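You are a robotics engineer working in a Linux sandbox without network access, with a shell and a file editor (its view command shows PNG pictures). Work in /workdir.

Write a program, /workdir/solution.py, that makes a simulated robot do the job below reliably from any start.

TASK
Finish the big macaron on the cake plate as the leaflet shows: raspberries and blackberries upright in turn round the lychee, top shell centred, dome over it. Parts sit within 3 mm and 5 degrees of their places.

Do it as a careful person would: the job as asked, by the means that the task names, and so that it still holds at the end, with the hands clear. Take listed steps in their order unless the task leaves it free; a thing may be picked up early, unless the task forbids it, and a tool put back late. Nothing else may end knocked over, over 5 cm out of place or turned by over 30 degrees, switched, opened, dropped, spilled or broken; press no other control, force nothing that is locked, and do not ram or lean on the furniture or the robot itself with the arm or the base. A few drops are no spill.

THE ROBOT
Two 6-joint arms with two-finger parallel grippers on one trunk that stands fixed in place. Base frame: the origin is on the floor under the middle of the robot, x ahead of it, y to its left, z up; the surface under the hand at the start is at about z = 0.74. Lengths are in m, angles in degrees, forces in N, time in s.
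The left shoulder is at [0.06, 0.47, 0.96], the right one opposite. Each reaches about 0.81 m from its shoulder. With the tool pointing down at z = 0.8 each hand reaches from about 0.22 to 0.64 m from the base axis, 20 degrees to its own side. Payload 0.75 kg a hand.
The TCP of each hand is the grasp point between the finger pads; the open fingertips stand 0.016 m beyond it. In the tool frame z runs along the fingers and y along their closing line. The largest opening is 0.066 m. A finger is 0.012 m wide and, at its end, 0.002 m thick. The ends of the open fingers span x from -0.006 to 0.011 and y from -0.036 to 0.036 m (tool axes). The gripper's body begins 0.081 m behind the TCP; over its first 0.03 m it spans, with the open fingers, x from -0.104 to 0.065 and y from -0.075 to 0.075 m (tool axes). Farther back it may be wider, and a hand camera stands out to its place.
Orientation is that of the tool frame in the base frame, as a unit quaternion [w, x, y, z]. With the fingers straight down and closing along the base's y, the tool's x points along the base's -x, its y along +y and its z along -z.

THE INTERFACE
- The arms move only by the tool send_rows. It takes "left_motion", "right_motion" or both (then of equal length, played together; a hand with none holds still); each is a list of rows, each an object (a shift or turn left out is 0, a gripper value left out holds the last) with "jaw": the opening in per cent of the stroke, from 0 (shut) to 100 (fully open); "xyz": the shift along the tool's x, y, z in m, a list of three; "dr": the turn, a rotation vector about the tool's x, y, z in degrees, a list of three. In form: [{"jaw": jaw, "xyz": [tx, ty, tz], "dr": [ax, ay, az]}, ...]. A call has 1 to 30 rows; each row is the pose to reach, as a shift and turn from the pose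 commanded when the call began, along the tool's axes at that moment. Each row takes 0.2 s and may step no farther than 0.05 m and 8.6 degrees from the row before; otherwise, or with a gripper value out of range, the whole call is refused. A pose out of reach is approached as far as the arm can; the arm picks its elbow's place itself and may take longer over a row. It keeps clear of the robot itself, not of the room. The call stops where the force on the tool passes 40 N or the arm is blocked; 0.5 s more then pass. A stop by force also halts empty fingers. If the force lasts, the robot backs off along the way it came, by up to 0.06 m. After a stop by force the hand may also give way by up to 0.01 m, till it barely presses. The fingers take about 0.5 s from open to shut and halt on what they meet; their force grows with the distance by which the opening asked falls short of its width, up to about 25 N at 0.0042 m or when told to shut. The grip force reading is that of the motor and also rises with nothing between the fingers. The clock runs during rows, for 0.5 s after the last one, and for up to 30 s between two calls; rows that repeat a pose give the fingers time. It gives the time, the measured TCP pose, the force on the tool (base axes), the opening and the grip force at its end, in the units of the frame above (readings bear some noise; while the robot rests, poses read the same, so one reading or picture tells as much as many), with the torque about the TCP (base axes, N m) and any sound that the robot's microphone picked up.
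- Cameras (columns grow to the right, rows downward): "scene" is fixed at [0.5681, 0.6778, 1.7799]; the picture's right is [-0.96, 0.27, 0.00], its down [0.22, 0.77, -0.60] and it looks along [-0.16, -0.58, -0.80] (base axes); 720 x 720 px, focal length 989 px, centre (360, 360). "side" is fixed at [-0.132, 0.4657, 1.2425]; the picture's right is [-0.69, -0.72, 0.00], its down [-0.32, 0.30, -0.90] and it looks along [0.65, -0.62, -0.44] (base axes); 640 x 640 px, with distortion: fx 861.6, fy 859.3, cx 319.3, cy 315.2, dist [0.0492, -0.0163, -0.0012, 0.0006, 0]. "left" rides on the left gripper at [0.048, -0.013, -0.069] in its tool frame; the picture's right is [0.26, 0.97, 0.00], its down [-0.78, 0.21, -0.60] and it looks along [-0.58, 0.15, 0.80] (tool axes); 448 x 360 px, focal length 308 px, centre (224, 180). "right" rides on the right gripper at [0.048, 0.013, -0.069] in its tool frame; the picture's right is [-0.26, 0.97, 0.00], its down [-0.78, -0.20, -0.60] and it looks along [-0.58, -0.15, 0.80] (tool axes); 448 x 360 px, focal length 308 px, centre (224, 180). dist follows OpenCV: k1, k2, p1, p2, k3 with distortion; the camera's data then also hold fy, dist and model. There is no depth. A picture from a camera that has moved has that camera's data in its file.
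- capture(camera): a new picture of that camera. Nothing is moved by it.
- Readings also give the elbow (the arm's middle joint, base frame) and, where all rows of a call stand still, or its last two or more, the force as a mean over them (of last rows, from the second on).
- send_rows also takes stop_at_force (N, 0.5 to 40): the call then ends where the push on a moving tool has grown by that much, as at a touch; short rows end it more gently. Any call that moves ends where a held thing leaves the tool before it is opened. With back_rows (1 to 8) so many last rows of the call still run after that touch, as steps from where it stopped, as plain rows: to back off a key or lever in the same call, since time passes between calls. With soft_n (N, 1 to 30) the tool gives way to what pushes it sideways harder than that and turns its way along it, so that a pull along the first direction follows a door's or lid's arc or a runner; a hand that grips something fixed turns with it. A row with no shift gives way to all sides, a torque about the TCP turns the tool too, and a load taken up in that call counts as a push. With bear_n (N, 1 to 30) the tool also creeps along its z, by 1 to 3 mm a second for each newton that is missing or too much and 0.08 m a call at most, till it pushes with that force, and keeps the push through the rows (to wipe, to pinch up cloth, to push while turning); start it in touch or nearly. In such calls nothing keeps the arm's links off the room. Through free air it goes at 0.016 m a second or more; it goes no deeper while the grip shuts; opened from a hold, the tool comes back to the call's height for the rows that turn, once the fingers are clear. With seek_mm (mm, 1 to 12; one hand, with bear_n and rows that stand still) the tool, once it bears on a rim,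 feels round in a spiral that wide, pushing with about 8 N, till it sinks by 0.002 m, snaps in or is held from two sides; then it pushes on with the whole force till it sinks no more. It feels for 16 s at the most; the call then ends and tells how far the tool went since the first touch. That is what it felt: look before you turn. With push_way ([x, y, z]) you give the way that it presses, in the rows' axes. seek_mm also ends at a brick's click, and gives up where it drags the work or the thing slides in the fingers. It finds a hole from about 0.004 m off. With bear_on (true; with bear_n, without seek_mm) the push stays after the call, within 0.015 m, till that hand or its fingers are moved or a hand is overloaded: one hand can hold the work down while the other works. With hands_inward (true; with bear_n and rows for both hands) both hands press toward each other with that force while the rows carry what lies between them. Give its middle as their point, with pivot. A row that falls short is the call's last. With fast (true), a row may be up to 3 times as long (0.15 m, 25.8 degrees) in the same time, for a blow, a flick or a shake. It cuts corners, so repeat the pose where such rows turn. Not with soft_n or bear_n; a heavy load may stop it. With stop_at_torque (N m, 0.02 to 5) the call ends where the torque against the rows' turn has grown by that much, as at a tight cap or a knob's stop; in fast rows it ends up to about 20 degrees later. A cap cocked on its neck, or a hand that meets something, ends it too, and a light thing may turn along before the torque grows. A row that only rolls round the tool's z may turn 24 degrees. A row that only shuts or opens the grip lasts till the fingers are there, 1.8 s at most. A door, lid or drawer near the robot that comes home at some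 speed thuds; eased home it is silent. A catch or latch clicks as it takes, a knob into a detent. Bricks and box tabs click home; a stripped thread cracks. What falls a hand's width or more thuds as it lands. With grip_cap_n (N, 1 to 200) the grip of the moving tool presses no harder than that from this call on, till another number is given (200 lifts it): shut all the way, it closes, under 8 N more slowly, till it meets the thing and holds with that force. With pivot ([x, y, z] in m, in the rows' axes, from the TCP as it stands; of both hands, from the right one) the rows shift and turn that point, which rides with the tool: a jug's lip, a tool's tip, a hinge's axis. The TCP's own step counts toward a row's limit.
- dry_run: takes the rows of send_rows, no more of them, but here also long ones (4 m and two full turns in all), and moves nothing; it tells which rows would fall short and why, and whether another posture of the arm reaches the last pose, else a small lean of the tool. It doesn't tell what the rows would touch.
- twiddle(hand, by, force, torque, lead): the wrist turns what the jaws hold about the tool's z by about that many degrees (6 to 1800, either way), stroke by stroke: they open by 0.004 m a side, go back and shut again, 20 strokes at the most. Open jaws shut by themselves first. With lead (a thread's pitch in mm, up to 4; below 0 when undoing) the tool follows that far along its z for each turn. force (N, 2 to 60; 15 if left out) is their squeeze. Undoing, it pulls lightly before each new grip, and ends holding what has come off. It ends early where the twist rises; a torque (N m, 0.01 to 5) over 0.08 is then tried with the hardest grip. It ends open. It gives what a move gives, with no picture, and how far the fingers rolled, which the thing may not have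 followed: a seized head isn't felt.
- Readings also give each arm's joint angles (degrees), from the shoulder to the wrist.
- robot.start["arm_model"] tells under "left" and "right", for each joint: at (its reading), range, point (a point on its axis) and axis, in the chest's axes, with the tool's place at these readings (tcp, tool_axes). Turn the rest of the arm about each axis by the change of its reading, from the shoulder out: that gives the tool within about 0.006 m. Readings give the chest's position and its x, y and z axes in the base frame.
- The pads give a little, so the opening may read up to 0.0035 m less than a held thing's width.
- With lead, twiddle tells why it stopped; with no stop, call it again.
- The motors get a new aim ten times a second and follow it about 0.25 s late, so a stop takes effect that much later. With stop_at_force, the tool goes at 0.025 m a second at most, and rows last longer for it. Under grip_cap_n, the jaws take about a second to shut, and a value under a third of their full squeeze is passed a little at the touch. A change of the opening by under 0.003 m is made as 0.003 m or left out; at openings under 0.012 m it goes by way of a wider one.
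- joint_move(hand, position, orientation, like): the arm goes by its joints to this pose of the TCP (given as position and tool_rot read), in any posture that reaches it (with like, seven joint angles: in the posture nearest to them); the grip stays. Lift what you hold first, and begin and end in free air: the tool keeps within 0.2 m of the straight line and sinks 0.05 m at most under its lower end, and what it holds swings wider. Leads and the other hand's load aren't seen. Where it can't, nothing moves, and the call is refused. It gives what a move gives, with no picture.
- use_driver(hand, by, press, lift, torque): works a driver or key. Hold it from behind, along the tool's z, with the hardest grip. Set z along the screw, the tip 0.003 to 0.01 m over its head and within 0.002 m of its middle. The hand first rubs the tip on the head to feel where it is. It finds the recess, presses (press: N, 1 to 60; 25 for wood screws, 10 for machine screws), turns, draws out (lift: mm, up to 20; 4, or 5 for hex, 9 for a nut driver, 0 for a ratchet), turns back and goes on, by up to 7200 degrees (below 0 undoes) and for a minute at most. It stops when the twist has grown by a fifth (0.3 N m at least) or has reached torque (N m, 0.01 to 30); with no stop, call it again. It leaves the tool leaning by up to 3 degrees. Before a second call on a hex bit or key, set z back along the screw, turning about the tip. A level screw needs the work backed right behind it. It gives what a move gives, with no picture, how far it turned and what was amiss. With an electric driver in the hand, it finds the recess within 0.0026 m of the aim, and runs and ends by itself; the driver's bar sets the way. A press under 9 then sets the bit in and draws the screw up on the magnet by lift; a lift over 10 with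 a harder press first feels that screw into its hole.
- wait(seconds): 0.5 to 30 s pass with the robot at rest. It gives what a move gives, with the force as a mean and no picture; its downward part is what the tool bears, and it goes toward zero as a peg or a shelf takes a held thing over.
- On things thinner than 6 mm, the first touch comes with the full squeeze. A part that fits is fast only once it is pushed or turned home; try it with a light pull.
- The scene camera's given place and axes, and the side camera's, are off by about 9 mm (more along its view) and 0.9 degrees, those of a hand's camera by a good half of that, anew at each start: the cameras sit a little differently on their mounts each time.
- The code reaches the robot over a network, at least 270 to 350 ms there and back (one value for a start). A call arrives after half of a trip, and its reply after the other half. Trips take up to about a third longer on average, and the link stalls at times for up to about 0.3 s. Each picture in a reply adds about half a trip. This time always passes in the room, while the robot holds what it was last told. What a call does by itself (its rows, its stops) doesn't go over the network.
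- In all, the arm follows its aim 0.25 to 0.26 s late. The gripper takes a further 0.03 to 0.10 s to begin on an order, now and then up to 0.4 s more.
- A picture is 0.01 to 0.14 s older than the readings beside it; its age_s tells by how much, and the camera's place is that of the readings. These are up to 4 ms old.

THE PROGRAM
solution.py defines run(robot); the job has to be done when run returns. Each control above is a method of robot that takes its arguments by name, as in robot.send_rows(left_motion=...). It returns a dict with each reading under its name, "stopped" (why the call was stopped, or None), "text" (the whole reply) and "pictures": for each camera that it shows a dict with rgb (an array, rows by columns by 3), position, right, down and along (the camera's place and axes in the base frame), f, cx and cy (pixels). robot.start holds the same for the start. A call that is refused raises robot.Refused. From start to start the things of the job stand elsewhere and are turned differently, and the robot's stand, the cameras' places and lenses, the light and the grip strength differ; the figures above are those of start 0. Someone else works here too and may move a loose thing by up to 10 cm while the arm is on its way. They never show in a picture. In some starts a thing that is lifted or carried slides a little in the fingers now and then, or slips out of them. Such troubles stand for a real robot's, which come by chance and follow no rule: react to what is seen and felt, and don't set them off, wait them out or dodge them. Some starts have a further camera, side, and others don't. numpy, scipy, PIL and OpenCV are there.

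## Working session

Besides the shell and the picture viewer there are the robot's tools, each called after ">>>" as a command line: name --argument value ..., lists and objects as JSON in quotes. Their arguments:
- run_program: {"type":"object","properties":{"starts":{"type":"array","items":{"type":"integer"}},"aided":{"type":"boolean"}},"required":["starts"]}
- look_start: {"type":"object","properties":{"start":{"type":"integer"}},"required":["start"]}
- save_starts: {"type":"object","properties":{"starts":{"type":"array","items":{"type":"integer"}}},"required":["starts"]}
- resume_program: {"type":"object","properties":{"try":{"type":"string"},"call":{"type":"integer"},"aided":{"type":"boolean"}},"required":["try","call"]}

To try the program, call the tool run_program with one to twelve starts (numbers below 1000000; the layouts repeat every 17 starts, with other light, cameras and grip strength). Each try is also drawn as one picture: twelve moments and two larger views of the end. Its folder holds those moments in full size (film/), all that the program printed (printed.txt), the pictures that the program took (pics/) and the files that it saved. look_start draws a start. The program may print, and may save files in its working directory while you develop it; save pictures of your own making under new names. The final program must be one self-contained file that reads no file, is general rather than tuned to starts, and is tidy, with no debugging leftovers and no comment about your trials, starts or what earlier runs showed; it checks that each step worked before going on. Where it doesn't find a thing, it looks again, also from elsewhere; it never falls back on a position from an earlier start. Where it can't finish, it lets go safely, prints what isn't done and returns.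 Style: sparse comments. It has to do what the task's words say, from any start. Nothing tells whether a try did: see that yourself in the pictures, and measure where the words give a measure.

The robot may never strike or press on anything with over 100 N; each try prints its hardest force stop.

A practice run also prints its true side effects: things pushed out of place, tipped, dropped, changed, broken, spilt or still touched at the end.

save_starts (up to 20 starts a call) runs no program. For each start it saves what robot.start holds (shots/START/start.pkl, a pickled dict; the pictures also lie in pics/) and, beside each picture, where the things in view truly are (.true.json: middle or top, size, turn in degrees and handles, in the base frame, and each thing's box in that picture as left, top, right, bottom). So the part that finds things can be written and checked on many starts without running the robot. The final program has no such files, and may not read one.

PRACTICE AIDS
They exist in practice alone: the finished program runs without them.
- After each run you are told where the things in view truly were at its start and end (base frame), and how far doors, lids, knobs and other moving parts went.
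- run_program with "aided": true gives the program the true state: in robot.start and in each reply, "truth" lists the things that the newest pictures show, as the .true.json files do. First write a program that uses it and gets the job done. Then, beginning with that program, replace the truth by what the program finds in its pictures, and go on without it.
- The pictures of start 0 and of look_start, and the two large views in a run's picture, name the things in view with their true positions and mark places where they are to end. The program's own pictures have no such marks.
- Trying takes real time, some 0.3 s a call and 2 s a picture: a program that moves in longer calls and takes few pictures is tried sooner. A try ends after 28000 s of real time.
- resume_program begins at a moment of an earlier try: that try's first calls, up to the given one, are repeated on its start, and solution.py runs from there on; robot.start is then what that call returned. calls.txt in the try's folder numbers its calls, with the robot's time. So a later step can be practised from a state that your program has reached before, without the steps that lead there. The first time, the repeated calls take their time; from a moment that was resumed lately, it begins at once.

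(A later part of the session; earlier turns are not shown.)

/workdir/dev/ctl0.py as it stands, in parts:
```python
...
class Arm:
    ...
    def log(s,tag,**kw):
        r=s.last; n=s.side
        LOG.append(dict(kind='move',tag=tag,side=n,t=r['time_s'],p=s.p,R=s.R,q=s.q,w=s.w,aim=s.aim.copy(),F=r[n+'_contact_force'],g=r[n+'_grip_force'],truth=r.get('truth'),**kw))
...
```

```bash
cd /workdir; cat > /tmp/m.py <<'E'
import pickle,sys,numpy as np,cv2
ims=[]
for s in range(17):
    st=pickle.load(open(f'shots/{s}/start.pkl','rb'))
    im=cv2.resize(st['pictures']['scene']['rgb'],(330,330),interpolation=cv2.INTER_AREA).copy()
    cv2.putText(im,str(s),(5,25),0,.9,(255,255,0),2); ims.append(im)
ims.append(ims[0]*0)
M=np.vstack([np.hstack(ims[i*6:i*6+6]) for i in range(3)])
cv2.imwrite('/tmp/m.png',M[...,::-1])
E
python3 /tmp/m.py; head -c 600 shots/3/pics/000_scene.true.json
```

```text
{"time_s": 0.0, "things": [{"name": "cake plate", "centre": [0.246, -0.101, 0.757], "size": [0.156, 0.156, 0.035], "yaw": 180.0, "tilt": 0, "foot_top_z": [0.74, 0.775], "box": [303, 442, 432, 556]}, {"name": "raspberry", "centre": [0.385, 0.117, 0.754], "size": [0.019, 0.019, 0.021], "yaw": -91.0, "tilt": 0, "foot_top_z": [0.744, 0.765], "box": [134, 538, 153, 559]}, {"name": "blackberry", "centre": [0.434, 0.014, 0.754], "size": [0.019, 0.019, 0.021], "yaw": -41.0, "tilt": 0, "foot_top_z": [0.744, 0.765], "box": [178, 457, 195, 476]}, {"name": "raspberry", "centre": [0.384, 0.066, 0.754], "si
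```

View /tmp/m.png

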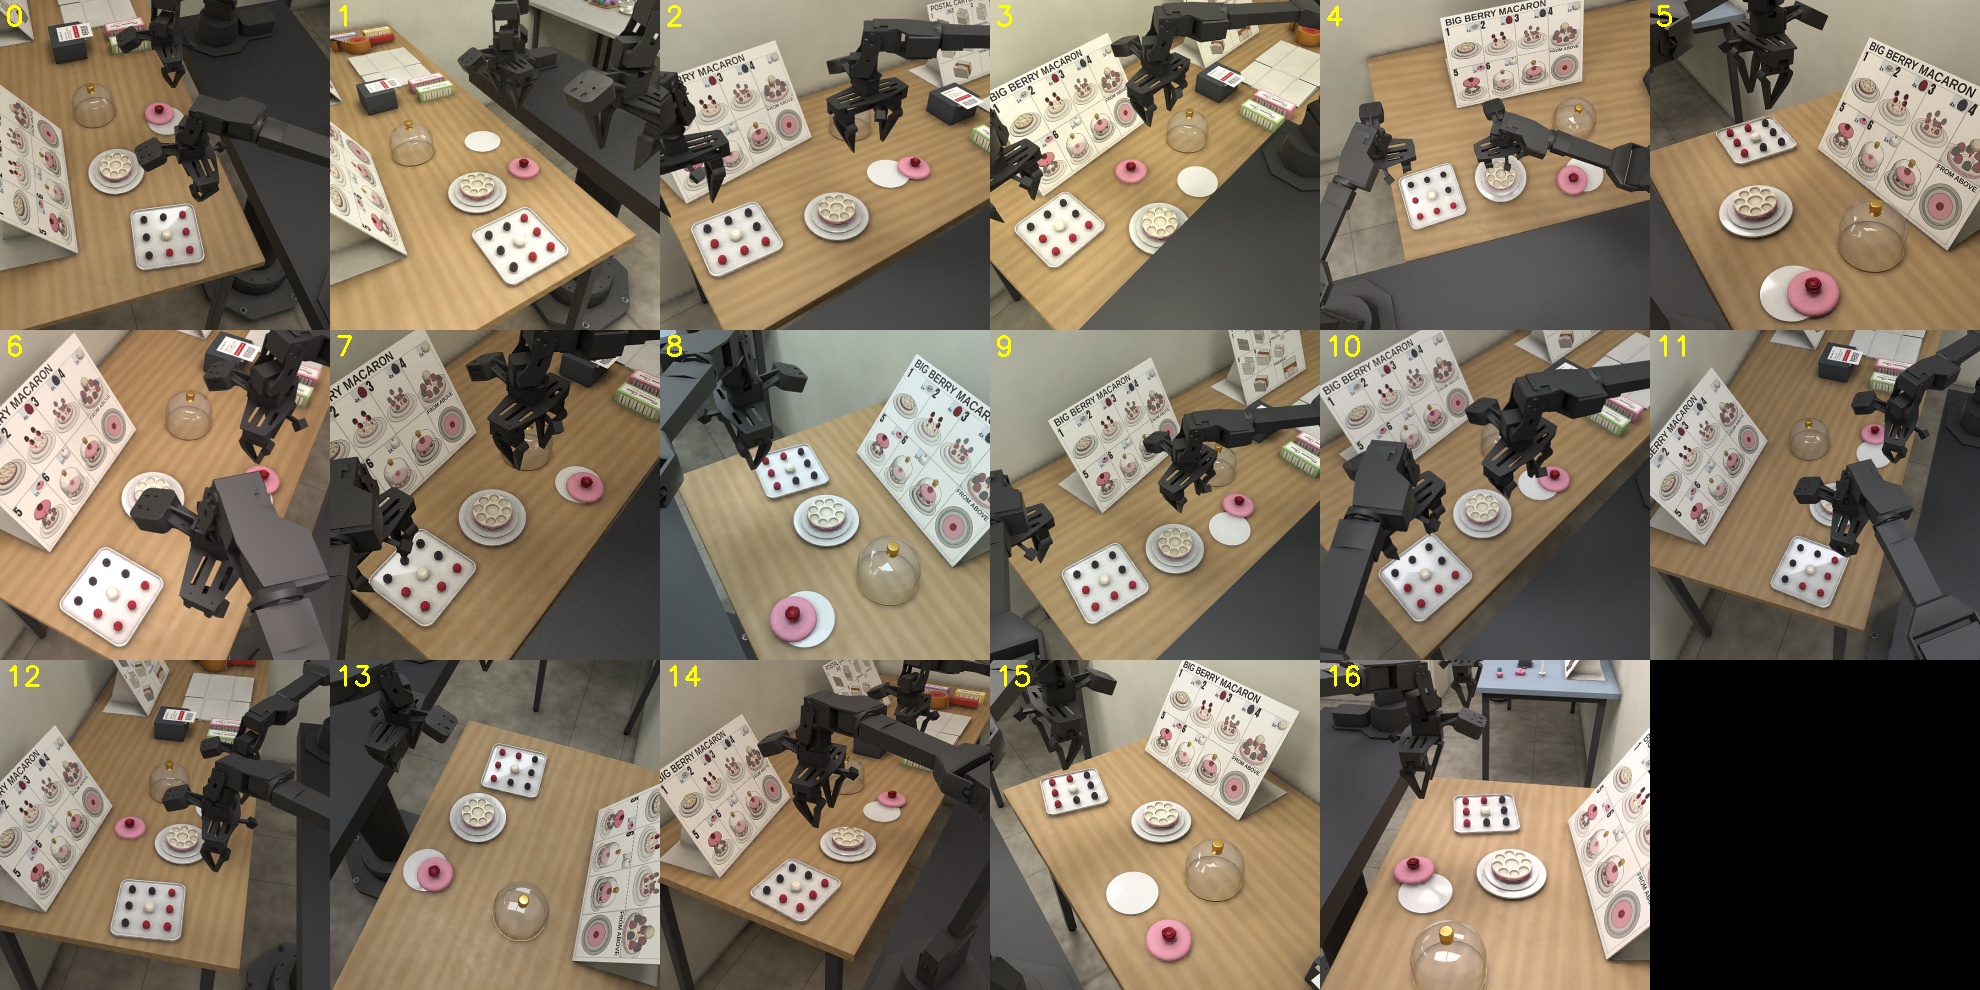

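```bash
cd /workdir; cat > /tmp/col.py <<'E'
import pickle,json,sys,numpy as np,cv2
np.set_printoptions(precision=2,suppress=True,linewidth=220)
def wood(rgb):
    f=cv2.blur(rgb.astype(np.float32),(5,5))[::3,::3].reshape(-1,3)+5
    rg=np.log(f[:,0]/f[:,1]); gb=np.log(f[:,1]/f[:,2])
    m=(rg>.05)&(rg<.45)&(gb>.15)&(gb<.75)&(f[:,0]>60)&(rg+gb>.4)
    return np.median(f[m],0),m.mean()
out={}
for s in range(17):
    st=pickle.load(open(f'shots/{s}/start.pkl','rb'))
    for cam,p in st['pictures'].items():
        w,fr=wood(p['rgb']); T=json.load(open(f'shots/{s}/pics/000_{cam}.true.json'))['things']
        f=p['rgb'].astype(np.float32)+5
        line=f'{s} {cam} {w} {fr:.2f} rg {np.log(w[0]/w[1]):.2f} gb {np.log(w[1]/w[2]):.2f}'
        print(line)
        for t in T:
            l,tp,r,b=t['box']
            if l<1 or tp<1 or r>f.shape[1]-2 or b>f.shape[0]-2: continue
            fy=.5; fx=.5;h=2
            if t['name'] in('leaflet','cake dome'): continue
            if t['name']=='rose topped shell': fx=.25
            if t['name']=='fruit dish': fx=.42;fy=.42
            x=int(l+(r-l)*fx);y=int(tp+(b-tp)*fy)
            c=np.median(f[y-h:y+h+1,x-h:x+h+1].reshape(-1,3),0)/w
            out.setdefault(t['name'],[]).append([np.log(c[1]),np.log(c[0]/c[1]),np.log(c[1]/c[2])])
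for k,v in out.items(): print(k,len(v)); print(np.percentile(v,[5,15,50,85,95],axis=0).T)
E
python3 /tmp/col.py
```

```text
0 scene [156.34 127.24  89.3 ] 0.33 rg 0.21 gb 0.35
0 right [158.64 127.88  89.76] 0.43 rg 0.22 gb 0.35Traceback (most recent call last):
  File "/tmp/col.py", line 17, in <module>
    l,tp,r,b=t['box']
             ~^^^^^^^
KeyError: 'box'
```

```bash
cd /workdir; sed -i "s/            l,tp,r,b=t\['box'\]/            if 'box' not in t: continue\n            l,tp,r,b=t['box']/; s/        print(line)/        W.append([*w,fr,np.log(w[0]\/w[1]),np.log(w[1]\/w[2])])/; s/^out={}/out={};W=[]/" /tmp/col.py; echo "print(np.percentile(W,[0,10,50,90,100],axis=0))" >> /tmp/col.py; python3 /tmp/col.py
```

```text
cake plate 47
[[-0.71 -0.28  0.32  0.47  0.52]
 [-0.15 -0.14 -0.13  0.05  0.19]
 [-0.39 -0.27 -0.2  -0.17 -0.14]]
raspberry 191
[[-1.36 -1.28 -1.14 -1.03 -0.98]
 [ 0.81  0.88  1.    1.09  1.14]
 [-0.57 -0.55 -0.5  -0.44 -0.4 ]]
blackberry 205
[[-1.33 -1.25 -1.08 -0.99 -0.94]
 [-0.14 -0.11 -0.09 -0.06 -0.04]
 [-0.45 -0.43 -0.38 -0.34 -0.31]]
peeled lychee 50
[[ 0.26  0.36  0.48  0.61  0.63]
 [-0.19 -0.18 -0.16 -0.14 -0.13]
 [-0.33 -0.28 -0.24 -0.19 -0.18]]
rose topped shell 44
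[[-0.34 -0.08  0.02  0.1   0.12]
 [ 0.18  0.2   0.21  0.22  0.27]
 [-0.49 -0.45 -0.43 -0.41 -0.39]]
fruit dish 40
[[ 0.2   0.36  0.45  0.51  0.66]
 [-0.2  -0.19 -0.17 -0.16 -0.14]
 [-0.33 -0.32 -0.3  -0.25 -0.23]]
shell saucer 40
[[-1.03 -0.08  0.41  0.5   0.52]
 [-0.19 -0.19 -0.17  0.2   0.21]
 [-0.44 -0.41 -0.3  -0.29 -0.26]]
[[126.6  109.04  77.96   0.01   0.12   0.25]
 [146.15 119.53  84.64   0.13   0.15   0.29]
 [164.26 137.98  99.56   0.28   0.19   0.33]
 [191.68 159.77 117.4    0.43   0.22   0.37]
 [204.84 169.16 132.4    0.51   0.26   0.42]]
```

```bash
mkdir -p /workdir/src; cd /workdir; cat > src/a_kin.py <<'E'
"""Finishes the berry macaron: berries, lychee, top shell and dome, guided by the hand cameras."""
import cv2
import numpy as np
from scipy.ndimage import map_coordinates
from scipy.optimize import least_squares
from scipy.spatial.transform import Rotation

rad = np.radians
norm = np.linalg.norm
MM = 1e-3
UP = np.array([0.0, 0.0, 1.0])
JOINTS = [0, 1, 3, 4, 5, 6]


def turn(vector):
    return cv2.Rodrigues(np.asarray(vector, float))[0]


def turn_of(matrix):
    return cv2.Rodrigues(np.asarray(matrix, float))[0].ravel()


def tidy(matrix):
    u, _, v = np.linalg.svd(np.asarray(matrix, float))
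    return u @ v


def wrap(angle, period=360.0):
    return (angle + period / 2) % period - period / 2


def ring(n, phase=0.0):
    a = phase + np.arange(n) * 2 * np.pi / n
    return np.stack([np.cos(a), np.sin(a), 0 * a], 1)


def at(xy, z):
    return np.array([xy[0], xy[1], z])


def gap(a, b):
    return float(np.hypot(a[0] - b[0], a[1] - b[1]))


def bearing(vector):
    return float(np.degrees(np.arctan2(vector[1], vector[0])))


def facing(yaw, tilt=0.0):
    """Tool axes with a level closing line; the fingertips lean towards yaw by tilt."""
    return turn([0, 0, rad(yaw)]) @ turn([0, -rad(tilt), 0]) @ np.diag([-1.0, 1.0, -1.0])


class Chain:
    """Kinematics of one arm."""

    def __init__(self, start, side):
        model = start["arm_model"][side]
        origin, axes = np.array(start["chest position"]), np.array(start["chest axes"]).T
        self.home = rad(model["at"])[JOINTS]
        self.limits = rad(model["range"])[JOINTS]
        self.points = np.array(model["point"])[JOINTS] @ axes.T + origin
        self.axes = np.array(model["axis"])[JOINTS] @ axes.T
        self.axes /= norm(self.axes, axis=1)[:, None]
        self.p = axes @ np.array(model["tcp"]) + origin
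        self.R = tidy(axes @ np.array(model["tool_axes"]).T)
        self.shoulder = self.points[1]

    def frames(self, q):
        R, t, points, axes = np.eye(3), np.zeros(3), [], []
        for point, axis, angle in zip(self.points, self.axes, q - self.home):
            points.append(R @ point + t)
            axes.append(R @ axis)
            R = R @ turn(axis * angle)
            t = points[-1] - R @ point
        return R @ self.p + t, R @ self.R, np.array(points), np.array(axes)

    def pose(self, q):
        return self.frames(q)[:2]

    def jacobian(self, q):
        p, R, points, axes = self.frames(q)
        return p, R, np.vstack([np.cross(axes, p - points).T, axes.T])

    def seed(self, p, R):
        """Closed-form joint angles with the elbow up, or None out of reach."""
        elbow, wrist = self.points[2], self.points[4]
        was, now = wrist - self.shoulder, p + R @ self.R.T @ (wrist - self.p) - self.shoulder
        a, b = norm(elbow - self.shoulder), norm(wrist - elbow)
        if not abs(a - b) + 0.02 < norm(now) < a + b - 0.002:
            return None

        def angles(w):
            d = norm(w)
            return np.array([-rad(bearing(w)),
                             -np.arcsin(w[2] / d) - np.arccos((a * a + d * d - b * b) / (2 * a * d)),
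                             -np.arccos((a * a + b * b - d * d) / (2 * a * b))])

        q = self.home.copy()
        q[:3] += wrap(angles(now) - angles(was), 2 * np.pi)
        axes = self.frames(q)[3]
        along, across = -axes[3], axes[4]
        below = np.cross(across, along)
        q[3] -= np.arctan2(R[:, 2] @ across, R[:, 2] @ below) * np.sign(np.cross(across, below) @ axes[3])
        q[4] = np.arccos(np.clip(R[:, 2] @ along, -1, 1))
        _, reached, _, axes = self.frames(q)
        q[5] = wrap(q[5] + turn_of(R @ reached.T) @ axes[5], 2 * np.pi)
        return q

    def solve(self, p, R, q):
        q = q.copy()
        for _ in range(30):
            pp, RR, J = self.jacobian(q)
            error = np.r_[p - pp, turn_of(R @ RR.T)]
            if np.abs(error).max() < 2e-5:
                return q
            step = np.linalg.solve(J.T @ J + 1e-7 * np.eye(6), J.T @ error)
            q += step / max(1.0, np.abs(step).max() / 0.3)
        return None


E
cat > /tmp/t.py <<'E'
import pickle,time
exec(open('/workdir/src/a_kin.py').read())
np.set_printoptions(precision=2,suppress=True,linewidth=200)
rng=np.random.default_rng(0)
for s in (0,5):
  st=pickle.load(open(f'/workdir/shots/{s}/start.pkl','rb'))
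  for side in('left','right'):
    K=Chain(st,side); E=[]
    t=time.time()
    for i in range(200):
        q=rad(rng.uniform([-60,-20,20,-80,15,-170],[60,68,140,80,120,170])); p,R=K.pose(q); q0=K.seed(p,R)
        if q0 is None: continue
        E.append(np.degrees(np.abs(q0-q)))
    print(len(E),np.percentile(E,[50,95,100],axis=0),(time.time()-t)/200)
E
python3 /tmp/t.py
```

```text
200 [[0.01 0.01 0.01 0.04 0.03 0.02]
 [0.02 0.04 0.08 0.12 0.06 0.11]
 [0.07 0.1  0.2  0.2  0.11 0.2 ]] 0.0003247058391571045
197 [[117.98   0.01   0.02 117.14  44.05  89.04]
 [215.35   0.04   0.09 195.   122.5  202.86]
 [222.84   4.25   0.23 234.15 144.48 220.53]] 0.0003626739978790283
200 [[0.01 0.01 0.02 0.04 0.03 0.02]
 [0.03 0.06 0.12 0.13 0.07 0.13]
 [0.08 0.1  0.23 0.2  0.14 0.2 ]] 0.00032122135162353515
200 [[ 75.64   0.01   0.01 144.02  46.77  83.53]
 [189.28   0.02   0.04 199.75 128.96 193.67]
 [201.68   0.05   0.09 254.68 147.72 210.91]] 0.00032499074935913084
```

```bash
cd /workdir; python3 -c "
import pickle;st=pickle.load(open('/workdir/shots/0/start.pkl','rb'));print(st['arm_model']['right'])"
python3 - <<'E'
import re
s=open('/workdir/src/a_kin.py').read()
s=s.replace("return np.array([-rad(bearing(w)),","return np.array([rad(bearing(w)) * np.sign(self.axes[0, 2]),")
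s=s.replace("along, across = -axes[3], axes[4]","along, across = axes[3] * np.sign(self.axes[3] @ (wrist - elbow)), axes[4]")
open('/workdir/src/a_kin.py','w').write(s)
E
python3 /tmp/t.py
```

```text
{'at': [51.87, 15.67, 0.0, 74.59, 0.04, 90.59, 51.59], 'range': [[-175.0, 175.0], [-104.0, 70.0], [0.0, 0.0], [2.0, 178.0], [-175.0, 175.0], [-105.0, 126.0], [-175.0, 175.0]], 'point': [[0.06, -0.47, -0.048], [0.06, -0.47, 0.0], [0.06, -0.47, 0.0], [0.1454, -0.3612, 0.2728], [0.2689, -0.2038, 0.2719], [0.3306, -0.1252, 0.2714], [0.3296, -0.1263, 0.1667]], 'axis': [[0.0, 0.0, 1.0], [-0.7866, 0.6174, 0.0], [0.0, 0.0, 0.0], [-0.7866, 0.6174, 0.0], [0.6174, 0.7866, -0.0045], [-0.7866, 0.6174, 0.0007], [-0.0097, -0.0111, -0.9999]], 'slides': [False, False, False, False, False, False, False], 'tcp': [0.3288, -0.1274, 0.0717], 'tool_axes': [[-1.0, -0.004, 0.0089], [-0.0041, 0.9999, -0.0111], [-0.0089, -0.0111, -0.9999]]}
200 [[0.01 0.01 0.01 0.04 0.03 0.02]
 [0.02 0.04 0.08 0.12 0.06 0.11]
 [0.07 0.1  0.2  0.2  0.11 0.2 ]] 0.00030365824699401855
197 [[  0.01   0.01   0.02   0.04   0.03   0.02]
 [  0.02   0.04   0.09   0.12   0.06   0.11]
 [179.94   4.25   0.23 193.12  13.9   17.9 ]] 0.0002963387966156006
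200 [[0.01 0.01 0.02 0.04 0.03 0.02]
 [0.03 0.06 0.12 0.13 0.07 0.13]
 [0.08 0.1  0.23 0.2  0.14 0.2 ]] 0.0002995896339416504
200 [[0.01 0.01 0.01 0.04 0.03 0.02]
 [0.02 0.02 0.04 0.1  0.05 0.09]
 [0.08 0.05 0.09 0.16 0.06 0.14]] 0.00029860615730285643
```

```bash
cd /workdir; cat > /tmp/v1.py <<'E'
exec(open('/workdir/src/a_kin.py').read())
import pickle
np.set_printoptions(precision=2,suppress=True,linewidth=200)
MOUNT_P = np.array([47.8, -12.6, -69.0]) * MM
MOUNT_R = tidy([[0.256, -0.77575, -0.57678], [0.96667, 0.2054, 0.15275], [0.0, -0.59667, 0.8025]])
def mount(side,x):
    p,R=MOUNT_P,MOUNT_R
    if side=='right': p,R=p*[1,-1,1],np.diag([1,-1,1])@R@np.diag([-1,1,1])
    return p+x[:3]*MM,R@turn(rad(x[3:6]))
def wood_colour(rgb):
    f=cv2.blur(rgb.astype(np.float32),(5,5))[::3,::3].reshape(-1,3)+5
    rg=np.log(f[:,0]/f[:,1]); gb=np.log(f[:,1]/f[:,2])
    m=(rg>.05)&(rg<.36)&(gb>.18)&(gb<.6)&(f[:,0]>70)&(rg+gb>.36)
    return m.mean(),(np.median(f[m],0) if m.any() else None)
class View:
    def __init__(s,pic,wood):
        rgb=cv2.GaussianBlur((pic['rgb'].astype(np.float32)+5)/np.float32(wood),(0,0),.6)
        s.rgb=pic['rgb']
        s.red,s.green,s.blue=cv2.split(rgb)
        s.rg,s.gb=np.log(s.red/s.green),np.log(s.green/s.blue)
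        s.f=pic['f']; s.c=np.array([pic['cx'],pic['cy']])-.5
        s.p=np.array(pic['position']); s.R=tidy(np.array([pic['right'],pic['down'],pic['along']]).T)
        s.blocked=np.zeros(s.red.shape,np.uint8)
    def pixels(s,Y): return Y[...,:2]/np.maximum(Y[...,2:],1e-3)*s.f+s.c
    def project(s,X): return s.pixels((X-s.p)@s.R)
    def edges(s,img,uv,n,span,least):
        t=np.arange(-span-1,span+1.01,.25); pts=uv[:,None]+t[:,None]*n[:,None]; where=[pts[...,1],pts[...,0]]
        v=map_coordinates(img,where,order=1,mode='nearest')
        bad=map_coordinates(s.blocked,where,order=0,cval=1)>0
        d=np.where(bad[:,8:]|bad[:,:-8],np.nan,v[:,8:]-v[:,:-8])
        k=np.nan_to_num(d,nan=-9).argmax(1); i=np.arange(len(k)); c=np.clip(k,1,d.shape[1]-2)
        a,b,e=d[i,c-1],d[i,c],d[i,c+1]
        ok=(k==c)&(b>least)&np.isfinite(a+e)
        off=t[4:-4][c]+np.where(ok,.125*(a-e)/np.minimum(a-2*b+e,-1e-9),0)
        return uv+off[:,None]*n,ok,~bad[:,len(t)//2]
    def outline(s,X,count):
        uv=s.project(X); k=cv2.convexHull(uv.astype(np.float32),returnPoints=False).ravel(); k=np.r_[k,k[0]]
        d=np.diff(uv[k],axis=0); L=np.r_[0,np.cumsum(norm(d,axis=1))]
        u=(np.arange(count)+.5)*L[-1]/count; j=np.searchsorted(L,u)-1; w=(u-L[j])/(L[j+1]-L[j])
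        n=d[j][:,::-1]*[1,-1]/norm(d[j],axis=1)[:,None]
        s.k0,s.k1,s.w=k[j],k[j+1],w[:,None]
        return X[k[j]]*(1-w[:,None])+X[k[j+1]]*w[:,None],n
FING=[((-1.6,0,16.7),(9.9,0,0),(.15,.85,10),1),((-1.6,0,16.7),(-.356,.098,-1),(2,45,24),-1),((8.27,1.81,16.7),(.203,.437,-1),(2,35,24),1)]
def finger_lines(w):
    P=[];T=[];S=[]
    for sg in(-1,1):
        M=np.array([1,sg,1])*MM
        for p0,d,ts,k in FING:
            t=np.linspace(*ts)[:,None]; P.append((np.add(p0,[0,w*500+.05,0])+t*d)*M); T.append(np.tile(d*M,(len(t),1))); S+=[sg*k]*len(t)
    return np.vstack(P),np.vstack(T),np.array(S)
def fit_mount(side,views):
    x=np.zeros(6); sd=np.array([4,3,5,.35,.35,.35])
    def proj(v,x,X):
        p,R=mount(side,x); return v.pixels((X-p)@R)
    for span in (30,20,12,6,3,2):
        obs=[]
        for v in views:
            X,T,S=finger_lines(v.width); uv=proj(v,x,X); t=proj(v,x,X+T*.05)-uv; n=t[:,::-1]*[1,-1]*(S/norm(t,axis=1))[:,None]
            e,ok,_=v.edges(np.minimum(v.red,.75),uv,n,span,.12); obs.append((v,X[ok],e[ok],n[ok]))
        f=lambda x:np.concatenate([((proj(v,x,X)-e)*n).sum(1) for v,X,e,n in obs]+[x/sd*.5])
        r=least_squares(f,x,loss='cauchy',f_scale=max(.4,span/5),max_nfev=10); x=r.x
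    return x,np.median(abs(r.fun)),len(r.fun)
def block(v,side,x):
    p,R=mount(side,x)
    for sg in(-1,1):
        X=np.array([np.add(p0,[0,v.width*500,0])+t*np.array(d) for p0,d,_,_ in FING[1:] for t in(0,66)])*[MM,sg*MM,MM]
        h=cv2.convexHull(np.int32(np.clip(v.pixels((X-p)@R),-3000,3000).round()))
        cv2.fillConvexPoly(v.blocked,h,1); cv2.polylines(v.blocked,[h],True,1,4)
def load(run,side,tags=None):
    d=pickle.load(open(f'/workdir/runs/{run}/log.pkl','rb')); K=Chain(d['start'],side)
    E=[e for e in d['log'] if e['kind']=='pic' and e.get('cam',e['side'])==side]
    wood=max([wood_colour(e['pic']['rgb']) for e in E],key=lambda a:a[0])[1]
    V=[]
    for e in E:
        v=View(e['pic'],wood); v.width=e['w']; v.tag=e['tag']; v.truth=e['truth']
        mp,mR=mount(side,np.zeros(6)); R=v.R@mR.T; p=v.p-R@mp; v.q=K.solve(p,R,K.seed(p,R)); V.append(v)
    return d,K,V
if __name__=='__main__':
  for run in ['004_start0','004_start4','004_start10','005_start0','005_start15']:
    for side in('left','right'):
        d,K,V=load(run,side)
        print(run,side,[v.tag[0] for v in V])
        print(fit_mount(side,V[:4]),fit_mount(side,V[-1:]),fit_mount(side,V))
        x=fit_mount(side,V)[0]
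  d,K,V=load('004_start0','left'); x=fit_mount('left',V)[0]; ims=[]
  for v in V[:4]:
      block(v,'left',x); im=v.rgb.copy(); im[v.blocked>0,1]+=60; ims.append(im)
  cv2.imwrite('/tmp/m.png',np.hstack(ims)[...,::-1])
E
time python3 /tmp/v1.py
```

```text
004_start0 left ['j', 'j', 'j', 'j', 'j', 'j', 'j', 'p', 'p', 'p', 'p', 'p', 'p', 'p', 'p', 'p', 'p', 'p', 'p', 'f', 'f', 'f', 'f', 'f', 'f', 'f', 'f', 'f', 'f', 'f', 'f']
(array([-2.77,  0.32,  4.24,  0.36,  0.18, -0.25]), np.float64(0.19519911079268892), 452) (array([-2.55,  0.38,  4.18,  0.23,  0.09, -0.31]), np.float64(0.17134752302589223), 108) (array([-2.59,  0.27,  4.24,  0.22,  0.17, -0.3 ]), np.float64(0.19955561677808803), 3119)Traceback (most recent call last):
  File "/tmp/v1.py", line 81, in <module>
    d,K,V=load(run,side)
          ~~~~^^^^^^^^^^
  File "/tmp/v1.py", line 76, in load
    mp,mR=mount(side,np.zeros(6)); R=v.R@mR.T; p=v.p-R@mp; v.q=K.solve(p,R,K.seed(p,R)); V.append(v)
                                                               ~~~~~~~^^^^^^^^^^^^^^^^^
  File "<string>", line 111, in solve
AttributeError: 'NoneType' object has no attribute 'copy'

real	0m1.471s
user	0m2.094s
sys	0m0.233s
```

View /tmp/m.png

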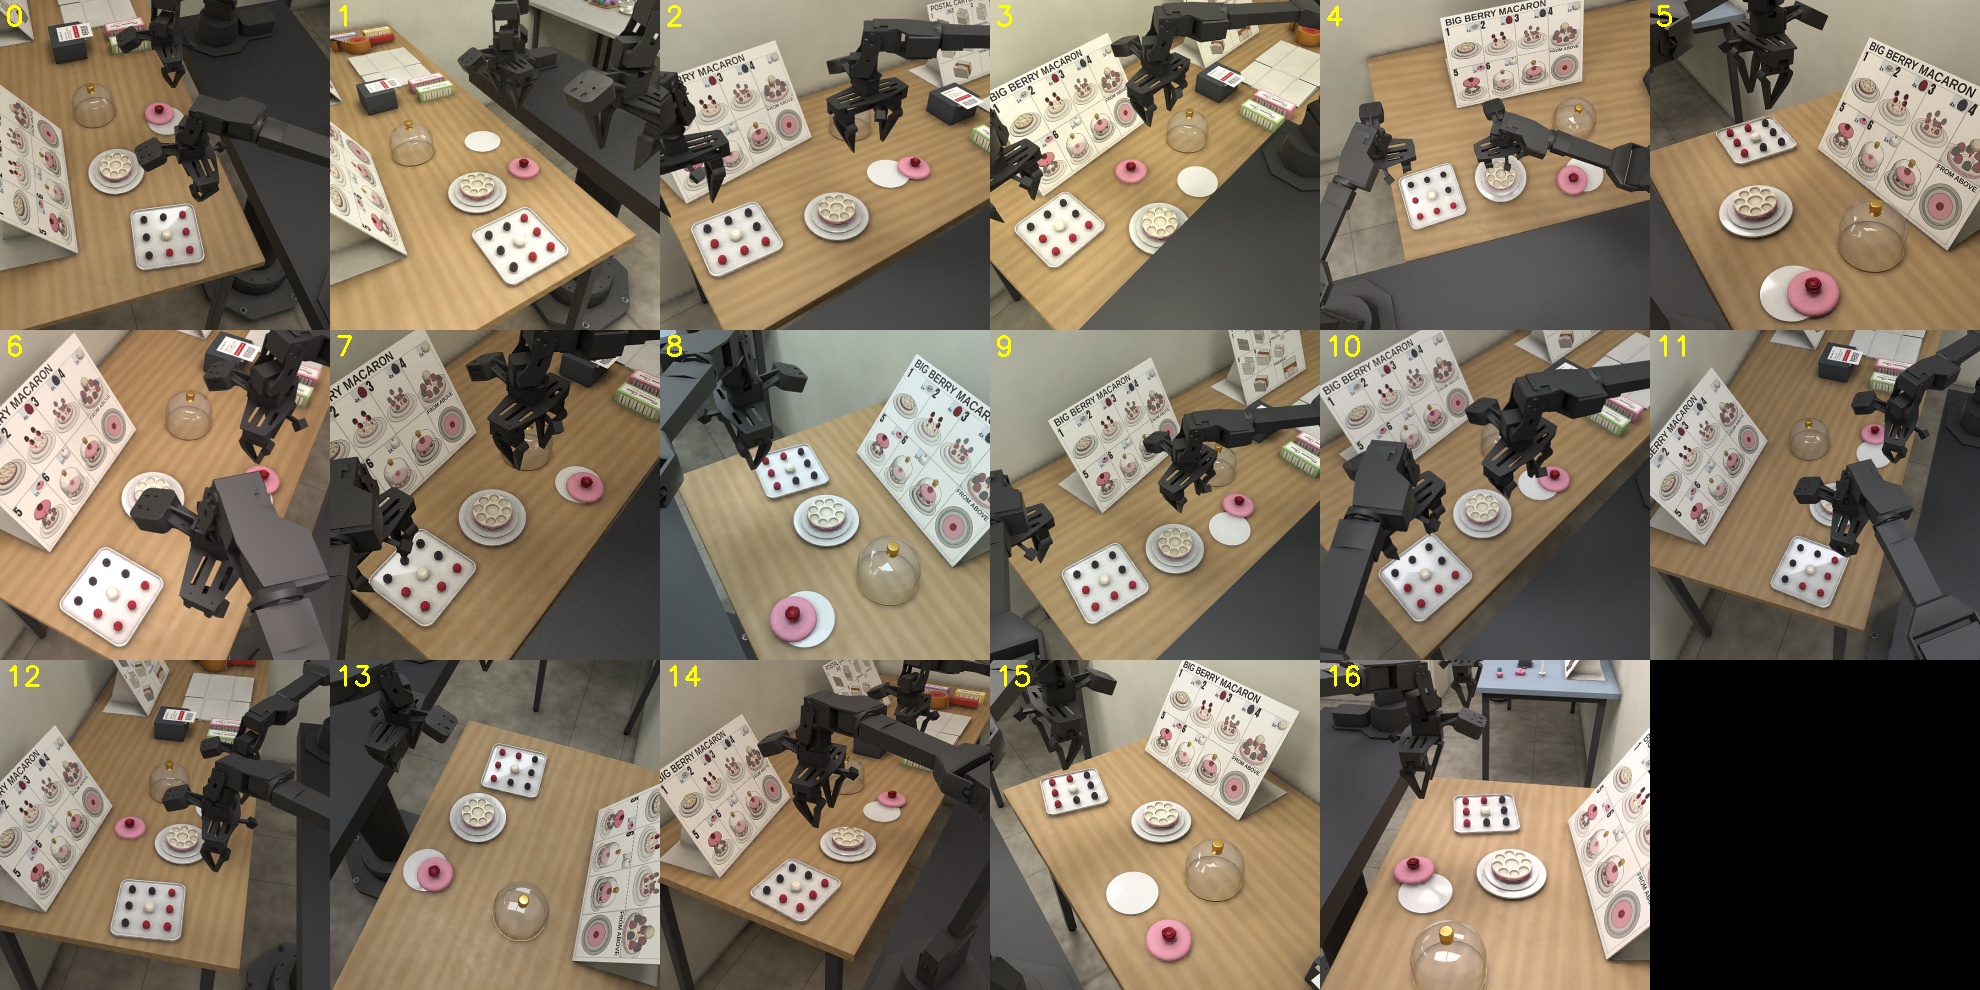

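```bash
cd /workdir; sed -i "s/v.q=K.solve(p,R,K.seed(p,R))/v.q=K.solve(p,R,rad(e['q'])[JOINTS] if len(e['q'])==7 else e['q'])/" /tmp/v1.py; time python3 /tmp/v1.py | sed 's/np.float64//g; s/array//g'
```

```text
004_start0 left ['j', 'j', 'j', 'j', 'j', 'j', 'j', 'p', 'p', 'p', 'p', 'p', 'p', 'p', 'p', 'p', 'p', 'p', 'p', 'f', 'f', 'f', 'f', 'f', 'f', 'f', 'f', 'f', 'f', 'f', 'f']
(([-2.77,  0.32,  4.24,  0.36,  0.18, -0.25]), (0.19519911079268892), 452) (([-2.55,  0.38,  4.18,  0.23,  0.09, -0.31]), (0.17134752302589223), 108) (([-2.59,  0.27,  4.24,  0.22,  0.17, -0.3 ]), (0.19955561677808803), 3119)
004_start0 right ['j', 'j', 'j', 'j', 'j', 'j', 'j', 'p', 'p', 'p', 'p', 'p', 'p', 'p', 'p', 'p', 'p', 'p', 'p', 'p']
(([ 0.36,  1.62, -2.95,  0.11, -0.12, -0.41]), (0.24528699678933613), 466) (([ 0.41,  2.13, -3.13,  0.04, -0.37, -0.44]), (0.1780517280495677), 116) (([ 0.51,  1.87, -3.2 ,  0.03, -0.22, -0.4 ]), (0.23179621104136797), 2166)
004_start4 left ['j', 'j', 'j', 'j', 'j', 'j', 'j', 'p', 'p', 'p', 'p', 'p', 'p', 'p', 'p', 'p', 'p', 'p', 'p', 'f', 'f', 'f', 'f', 'f', 'f', 'f', 'f', 'f', 'f', 'f', 'f']
(([ 3.88,  2.61,  0.52,  0.24, -0.13,  0.  ]), (0.1754880889263759), 456) (([ 3.92,  2.41,  0.48,  0.17, -0.05, -0.05]), (0.15131076508587077), 109) (([ 4.02,  2.56,  0.58,  0.11, -0.14, -0.04]), (0.1881995564663146), 3121)
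004_start4 right ['j', 'j', 'j', 'j', 'j', 'j', 'j', 'p', 'p', 'p', 'p', 'p', 'p', 'p', 'p', 'p', 'p', 'p', 'p', 'p']
(([-6.72,  1.07,  2.62,  0.36, -0.12, -0.24]), (0.1787821435533665), 454) (([-6.63,  1.11,  2.72,  0.25, -0.12, -0.23]), (0.16791378379998295), 111) (([-6.72,  1.07,  2.52,  0.36, -0.11, -0.25]), (0.18504180858951214), 2045)
004_start10 left ['j', 'j', 'j', 'j', 'j', 'j', 'j', 'p', 'p', 'p', 'p', 'p', 'p', 'p', 'p', 'p', 'p', 'p', 'p', 'f', 'f', 'f', 'f', 'f', 'f', 'f', 'f', 'f', 'f', 'f', 'f']
(([4.65, 0.19, 2.4 , 0.11, 0.23, 0.32]), (0.25154570696297346), 444) (([ 4.9 ,  0.23,  2.52, -0.05,  0.16,  0.28]), (0.2316559792329451), 116) (([ 4.86, -0.11,  2.43, -0.09,  0.35,  0.21]), (0.24070863515838248), 3183)
004_start10 right ['j', 'j', 'j', 'j', 'j', 'j', 'j', 'p', 'p', 'p', 'p', 'p', 'p', 'p', 'p', 'p', 'p', 'p', 'p', 'p']
(([-3.65,  2.42, -0.68,  0.53, -0.38, -0.12]), (0.18965784644852088), 463) (([-3.56,  2.92, -0.66,  0.37, -0.61, -0.08]), (0.1724662065448495), 114) (([-3.53,  2.56, -0.85,  0.46, -0.41, -0.08]), (0.1941574573312807), 2114)
005_start0 left ['d', 'd', 'd', 'd', 'd', 'd', 'l', 'l', 'l', 'r', 'b']
(([-2.7 ,  0.06,  4.59,  0.24,  0.32, -0.26]), (0.18876540209386547), 403) (([-2.57, -0.17,  4.62,  0.1 ,  0.42, -0.28]), (0.166478440697781), 109) (([-2.69,  0.02,  4.6 ,  0.22,  0.33, -0.29]), (0.18426660770728473), 1101)
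005_start0 right ['s', 's', 's', 's', 'd', 'd', 'd', 'd', 'd']
(([ 0.51,  1.94, -3.02,  0.  , -0.28, -0.41]), (0.1781263810414526), 452) (([ 0.45,  1.63, -3.34,  0.14, -0.1 , -0.37]), (0.2088033330809045), 119) (([ 0.51,  1.84, -3.1 ,  0.03, -0.22, -0.4 ]), (0.20025483882024328), 1011)
005_start15 left ['d', 'd', 'd', 'd', 'd', 'd', 'l', 'l', 'l', 'r', 'b']
(([ 0.29,  2.86,  4.81, -0.09, -0.4 ,  0.33]), (0.22332342853143333), 396) (([ 0.19,  2.43,  4.98, -0.08, -0.14,  0.34]), (0.1863036636729517), 110) (([ 0.19,  2.86,  4.89, -0.02, -0.4 ,  0.32]), (0.2104877109601933), 1104)
005_start15 right ['s', 's', 's', 's', 'd', 'd', 'd', 'd', 'd']
(([-2.11,  6.36, -3.05,  0.05,  0.11, -0.44]), (0.15411141623492214), 444) (([-2.2 ,  6.41, -3.03,  0.09,  0.07, -0.39]), (0.1581281313983943), 115) (([-2.18,  6.4 , -3.01,  0.08,  0.08, -0.42]), (0.15529386563528172), 987)
real	0m5.869s
user	0m9.314s
sys	0m0.275s
```

```bash
cd /workdir; cat > /tmp/v2.py <<'E'
import sys; sys.path.insert(0,'/tmp')
from v1 import *
def lathe(prof,n=40): return (ring(n)[None]*prof[:,0,None,None]+UP*prof[:,1,None,None]).reshape(-1,3)*MM
def egg(P):
    R,zc,top,b2,e,z0=P
    t=np.linspace(0,np.pi/2,9); u=np.linspace(z0,zc,6)[:-1]
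    return np.r_[np.c_[R*(1-((zc-u)/b2)**2)**.5,u],np.c_[R*np.cos(t)**e+1e-3,zc+(top-zc)*np.sin(t)**e]]
def campose(K,side,q,x):
    p,R=K.pose(q+rad(x[:6])); mp,mR=mount(side,x[6:12]); return p+R@mp+x[12:15]*MM,R@mR
SD=np.array([.6,.7,.7,1.5,.8,3]+[.3,.3,.4,.15,.15,.15]+[.7,.7,.7])
PR={'berry':np.array([9.3,9,20.5,11,1,0.3]),'lychee':np.array([13.3,8,19,12,.9,0.3])}
G=[]
for run in ['004_start0','004_start4','004_start10','005_start0','005_start15']:
    d,K,V=load(run,'left'); m=fit_mount('left',V)[0]
    V=[v for i,v in enumerate(V) if v.tag not in('jaw','fric') and v.tag[0]!='f']
    for v in V: block(v,'left',m)
    T=[t for t in d['start']['truth'] if 'berry' in t['name'] or 'lychee' in t['name']]
    G.append(dict(K=K,V=V,T=T,x0=np.r_[np.zeros(6),m,0,0,0],x=np.r_[np.zeros(6),m,0,0,0],L=np.array([t['centre'][:2] for t in T]),L0=np.array([t['centre'][:2] for t in T]),run=run))
# coarse by blobs
for g in G:
    obs=[]
    for v in g['V']:
        v.p,v.R=campose(g['K'],'left',v.q,g['x'])
        m=cv2.morphologyEx(((v.green<.55)&(v.blocked==0)).astype(np.uint8),cv2.MORPH_CLOSE,np.ones((5,5)))
        n,lab,st,ce=cv2.connectedComponentsWithStats(m)
        for j,t in enumerate(g['T']):
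            if 'lych' in t['name']: continue
            X=at(g['L'][j],.754); uv=v.project(X); dist=(X-v.p)@v.R[:,2]; r=v.f*.0098/dist
            k=np.argmin(norm(ce[1:]-uv,axis=1))+1
            if norm(ce[k]-uv)<2*r and .8<st[k,4]/(np.pi*r*r)<1.5: obs.append((v,X,ce[k]))
    def f(x):
        r=[]
        for v,X,uv in obs:
            p,R=campose(g['K'],'left',v.q,x); r.append(v.pixels((X-p)@R)-uv)
        return np.r_[np.ravel(r),(x-g['x0'])/SD]
    r=least_squares(f,g['x'],loss='soft_l1'); g['x']=r.x; print(g['run'],len(obs),r.x,np.median(abs(r.fun)))
def kind(t): return 'berry' if 'berry' in t['name'] else 'lychee'
for it,span in enumerate([5,4,3,3,3]):
    S={k:lathe(egg(PR[k])) for k in PR}
    for g in G:
        g['obs']=[]
        for i,v in enumerate(g['V']):
            v.p,v.R=campose(g['K'],'left',v.q,g['x'])
            for j,t in enumerate(g['T']):
                X0=at(g['L'][j],.744)
                if (X0-v.p)@v.R[:,2]<.05: continue
                X,n=v.outline(S[kind(t)]+X0,48); uv=v.project(X)
                if ((uv-uv.mean(0))*n).sum()<0: n=-n; print('flip')
                e,ok,_=v.edges(v.green if kind(t)=='berry' else -v.gb,uv,n,span,.15 if kind(t)=='berry' else .025)
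                if ok.sum()>24: g['obs'].append((i,j,v.k0[ok],v.k1[ok],v.w[ok],e[ok],n[ok]))
    def res(g,x,L,S,D):
        C=[campose(g['K'],'left',v.q,x) for v in g['V']]; r=[]
        for i,j,k0,k1,w,e,n in g['obs']:
            s=S[kind(g['T'][j])]; X=s[k0]*(1-w)+s[k1]*w+at(L[j],.744)
            r.append(((g['V'][i].pixels((X-C[i][0]-D[i]*MM)@C[i][1])-e)*n).sum(1))
        return np.r_[np.concatenate(r)/1.2,(x-g['x0'])/SD,((L-g['L0'])/.0003).ravel(),D.ravel()/.25]
    p0=np.r_[PR['berry'],PR['lychee']]; H=np.diag(1/np.array([1,2,2,4,.3,1e-3]*2)**2); b=np.zeros(12); sol=[]
    for g in G:
        nv=len(g['V']); g.setdefault('D',np.zeros((nv,3)))
        def F(z):
            P=z[:12]; return res(g,z[12:27],z[27:45].reshape(9,2)*MM,{'berry':lathe(egg(P[:6])),'lychee':lathe(egg(P[6:]))},z[45:].reshape(nv,3))
        z=np.r_[p0,g['x'],g['L'].ravel()/MM,g['D'].ravel()]; r0=F(z); J=np.stack([(F(z+e*1e-4)-r0)/1e-4 for e in np.eye(len(z))],1)
        w=1/(1+r0**2); w[-(33+3*nv):]=1; A=J.T@(J*w[:,None]); gg=J.T@(w*r0); Ai=np.linalg.inv(A[12:,12:])
        H+=A[:12,:12]-A[:12,12:]@Ai@A[12:,:12]; b+=gg[:12]-A[:12,12:]@Ai@gg[12:]; sol.append((z,Ai,A,gg)); g['med']=np.median(abs(r0))*1.2
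    dp=-np.linalg.solve(H,b); PR['berry']+=dp[:6]; PR['lychee']+=dp[6:]
    for g,(z,Ai,A,gg) in zip(G,sol):
        z=z[12:]-Ai@(gg[12:]+A[12:,:12]@dp); g['x']=z[:15]; g['L']=z[15:33].reshape(9,2)*MM; g['D']=z[33:].reshape(-1,3)
    print(PR,[round(g['med'],2) for g in G])
for g in G: print(g['run'],g['x'][:6],g['x'][6:]-g['x0'][6:],g['D'].std(0))
print(egg(PR['berry']).T,egg(PR['lychee']).T)
g=G[3]; ims=[]
for i in (6,8,9):
    v=g['V'][i]; v.p,v.R=campose(g['K'],'left',v.q,g['x']); v.p+=g['D'][i]*MM; im=cv2.resize(v.rgb,None,fx=3,fy=3,interpolation=cv2.INTER_CUBIC)
    for j,t in enumerate(g['T']):
        X,n=v.outline(lathe(egg(PR[kind(t)]))+at(g['L'][j],.744),48)
        for u in (v.project(X)+.5)*3-.5: cv2.circle(im,tuple(np.int32(u.round())),1,(0,255,0),-1)
    ims.append(im[:600,:1344])
cv2.imwrite('/tmp/m.png',np.vstack(ims[1:])[...,::-1])
E
time python3 /tmp/v2.py
```

```text
004_start0 80 [ 0.83  0.07 -0.13 -2.42 -0.18 -0.1  -2.72  0.33  4.23  0.22  0.11 -0.35  0.14 -0.9   0.24] 0.3642623094858948
004_start4 87 [ 0.18 -0.05 -0.1  -0.36  0.08 -3.02  3.77  2.65  0.92  0.08 -0.12 -0.03 -0.07 -0.02 -0.14] 0.3741034303374704
004_start10 82 [ 0.16  0.05 -0.39 -0.66  1.    1.73  4.84 -0.27  2.32 -0.14  0.35  0.25  0.43 -0.53  0.05] 0.3122325509872894
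005_start0 50 [ 0.95  0.04 -0.02 -2.52 -0.26 -0.06 -3.35  0.17  4.51  0.27  0.32 -0.31  0.41 -0.65  0.39] 0.4557700971997747
005_start15 50 [ 0.63  0.03 -0.14 -1.69 -0.06  2.73  0.27  2.9   4.18 -0.13 -0.45  0.26 -0.19 -0.43 -0.35] 0.42482747018732003
{'berry': array([ 9.3 ,  8.13, 21.11, 10.72,  0.91,  0.3 ]), 'lychee': array([13.58,  9.39, 21.08, 14.41,  0.99,  0.3 ])} [np.float64(0.68), np.float64(0.68), np.float64(0.68), np.float64(1.04), np.float64(0.93)]
{'berry': array([ 9.3 ,  7.81, 20.86, 10.83,  0.91,  0.3 ]), 'lychee': array([13.68,  9.98, 22.13, 15.35,  1.16,  0.3 ])} [np.float64(0.32), np.float64(0.29), np.float64(0.29), np.float64(0.46), np.float64(0.42)]
{'berry': array([ 9.31,  7.67, 20.74, 10.93,  0.92,  0.3 ]), 'lychee': array([13.69,  9.84, 22.16, 15.09,  1.19,  0.3 ])} [np.float64(0.3), np.float64(0.28), np.float64(0.28), np.float64(0.42), np.float64(0.38)]
{'berry': array([ 9.31,  7.62, 20.68, 11.07,  0.92,  0.3 ]), 'lychee': array([13.7 ,  9.67, 22.15, 14.65,  1.19,  0.3 ])} [np.float64(0.29), np.float64(0.27), np.float64(0.28), np.float64(0.4), np.float64(0.38)]
{'berry': array([ 9.31,  7.56, 20.58, 11.25,  0.93,  0.3 ]), 'lychee': array([13.71,  9.45, 22.04, 14.27,  1.18,  0.3 ])} [np.float64(0.29), np.float64(0.28), np.float64(0.27), np.float64(0.4), np.float64(0.37)]
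004_start0 [ 0.92  0.12 -0.03 -2.52 -0.29  0.03] [ 0.01 -0.09  0.04  0.01 -0.02  0.    0.51 -1.01 -0.46] [0.07 0.15 0.08]
004_start4 [ 0.19  0.1  -0.03 -0.4  -0.03 -2.97] [ 0.    0.08  0.38 -0.04  0.01 -0.01  0.32 -0.52 -0.61] [0.1  0.07 0.07]
004_start10 [ 0.22  0.14 -0.36 -0.71  0.94  1.79] [ 0.35 -0.15 -0.21 -0.08 -0.01  0.01  0.8  -0.62 -0.7 ] [0.08 0.12 0.12]
005_start0 [ 0.95  0.2  -0.12 -2.54 -0.27 -0.06] [-0.06  0.06 -0.27 -0.01 -0.02 -0.02  0.2  -0.74 -0.32] [0.11 0.11 0.1 ]
005_start15 [ 0.61  0.15 -0.2  -1.7  -0.06  2.65] [ 0.2  -0.04 -0.37 -0.1  -0.13 -0.1  -0.19 -0.46 -0.73] [0.14 0.11 0.06]
[[ 7.11  7.97  8.58  8.99  9.23  9.31  9.14  8.65  7.84  6.74  5.38  3.8   2.02  0.  ]
 [ 0.3   1.75  3.2   4.66  6.11  7.56 10.39 12.87 15.08 16.98 18.52 19.65 20.35 20.58]] [[10.52 11.77 12.65 13.25 13.59 13.71 13.4  12.48 11.02  9.09  6.84  4.4   1.98  0.  ]
 [ 0.3   2.13  3.96  5.79  7.62  9.45 11.27 13.49 15.73 17.8  19.57 20.91 21.76 22.04]]
real	0m11.879s
user	0m15.315s
sys	0m0.256s
```

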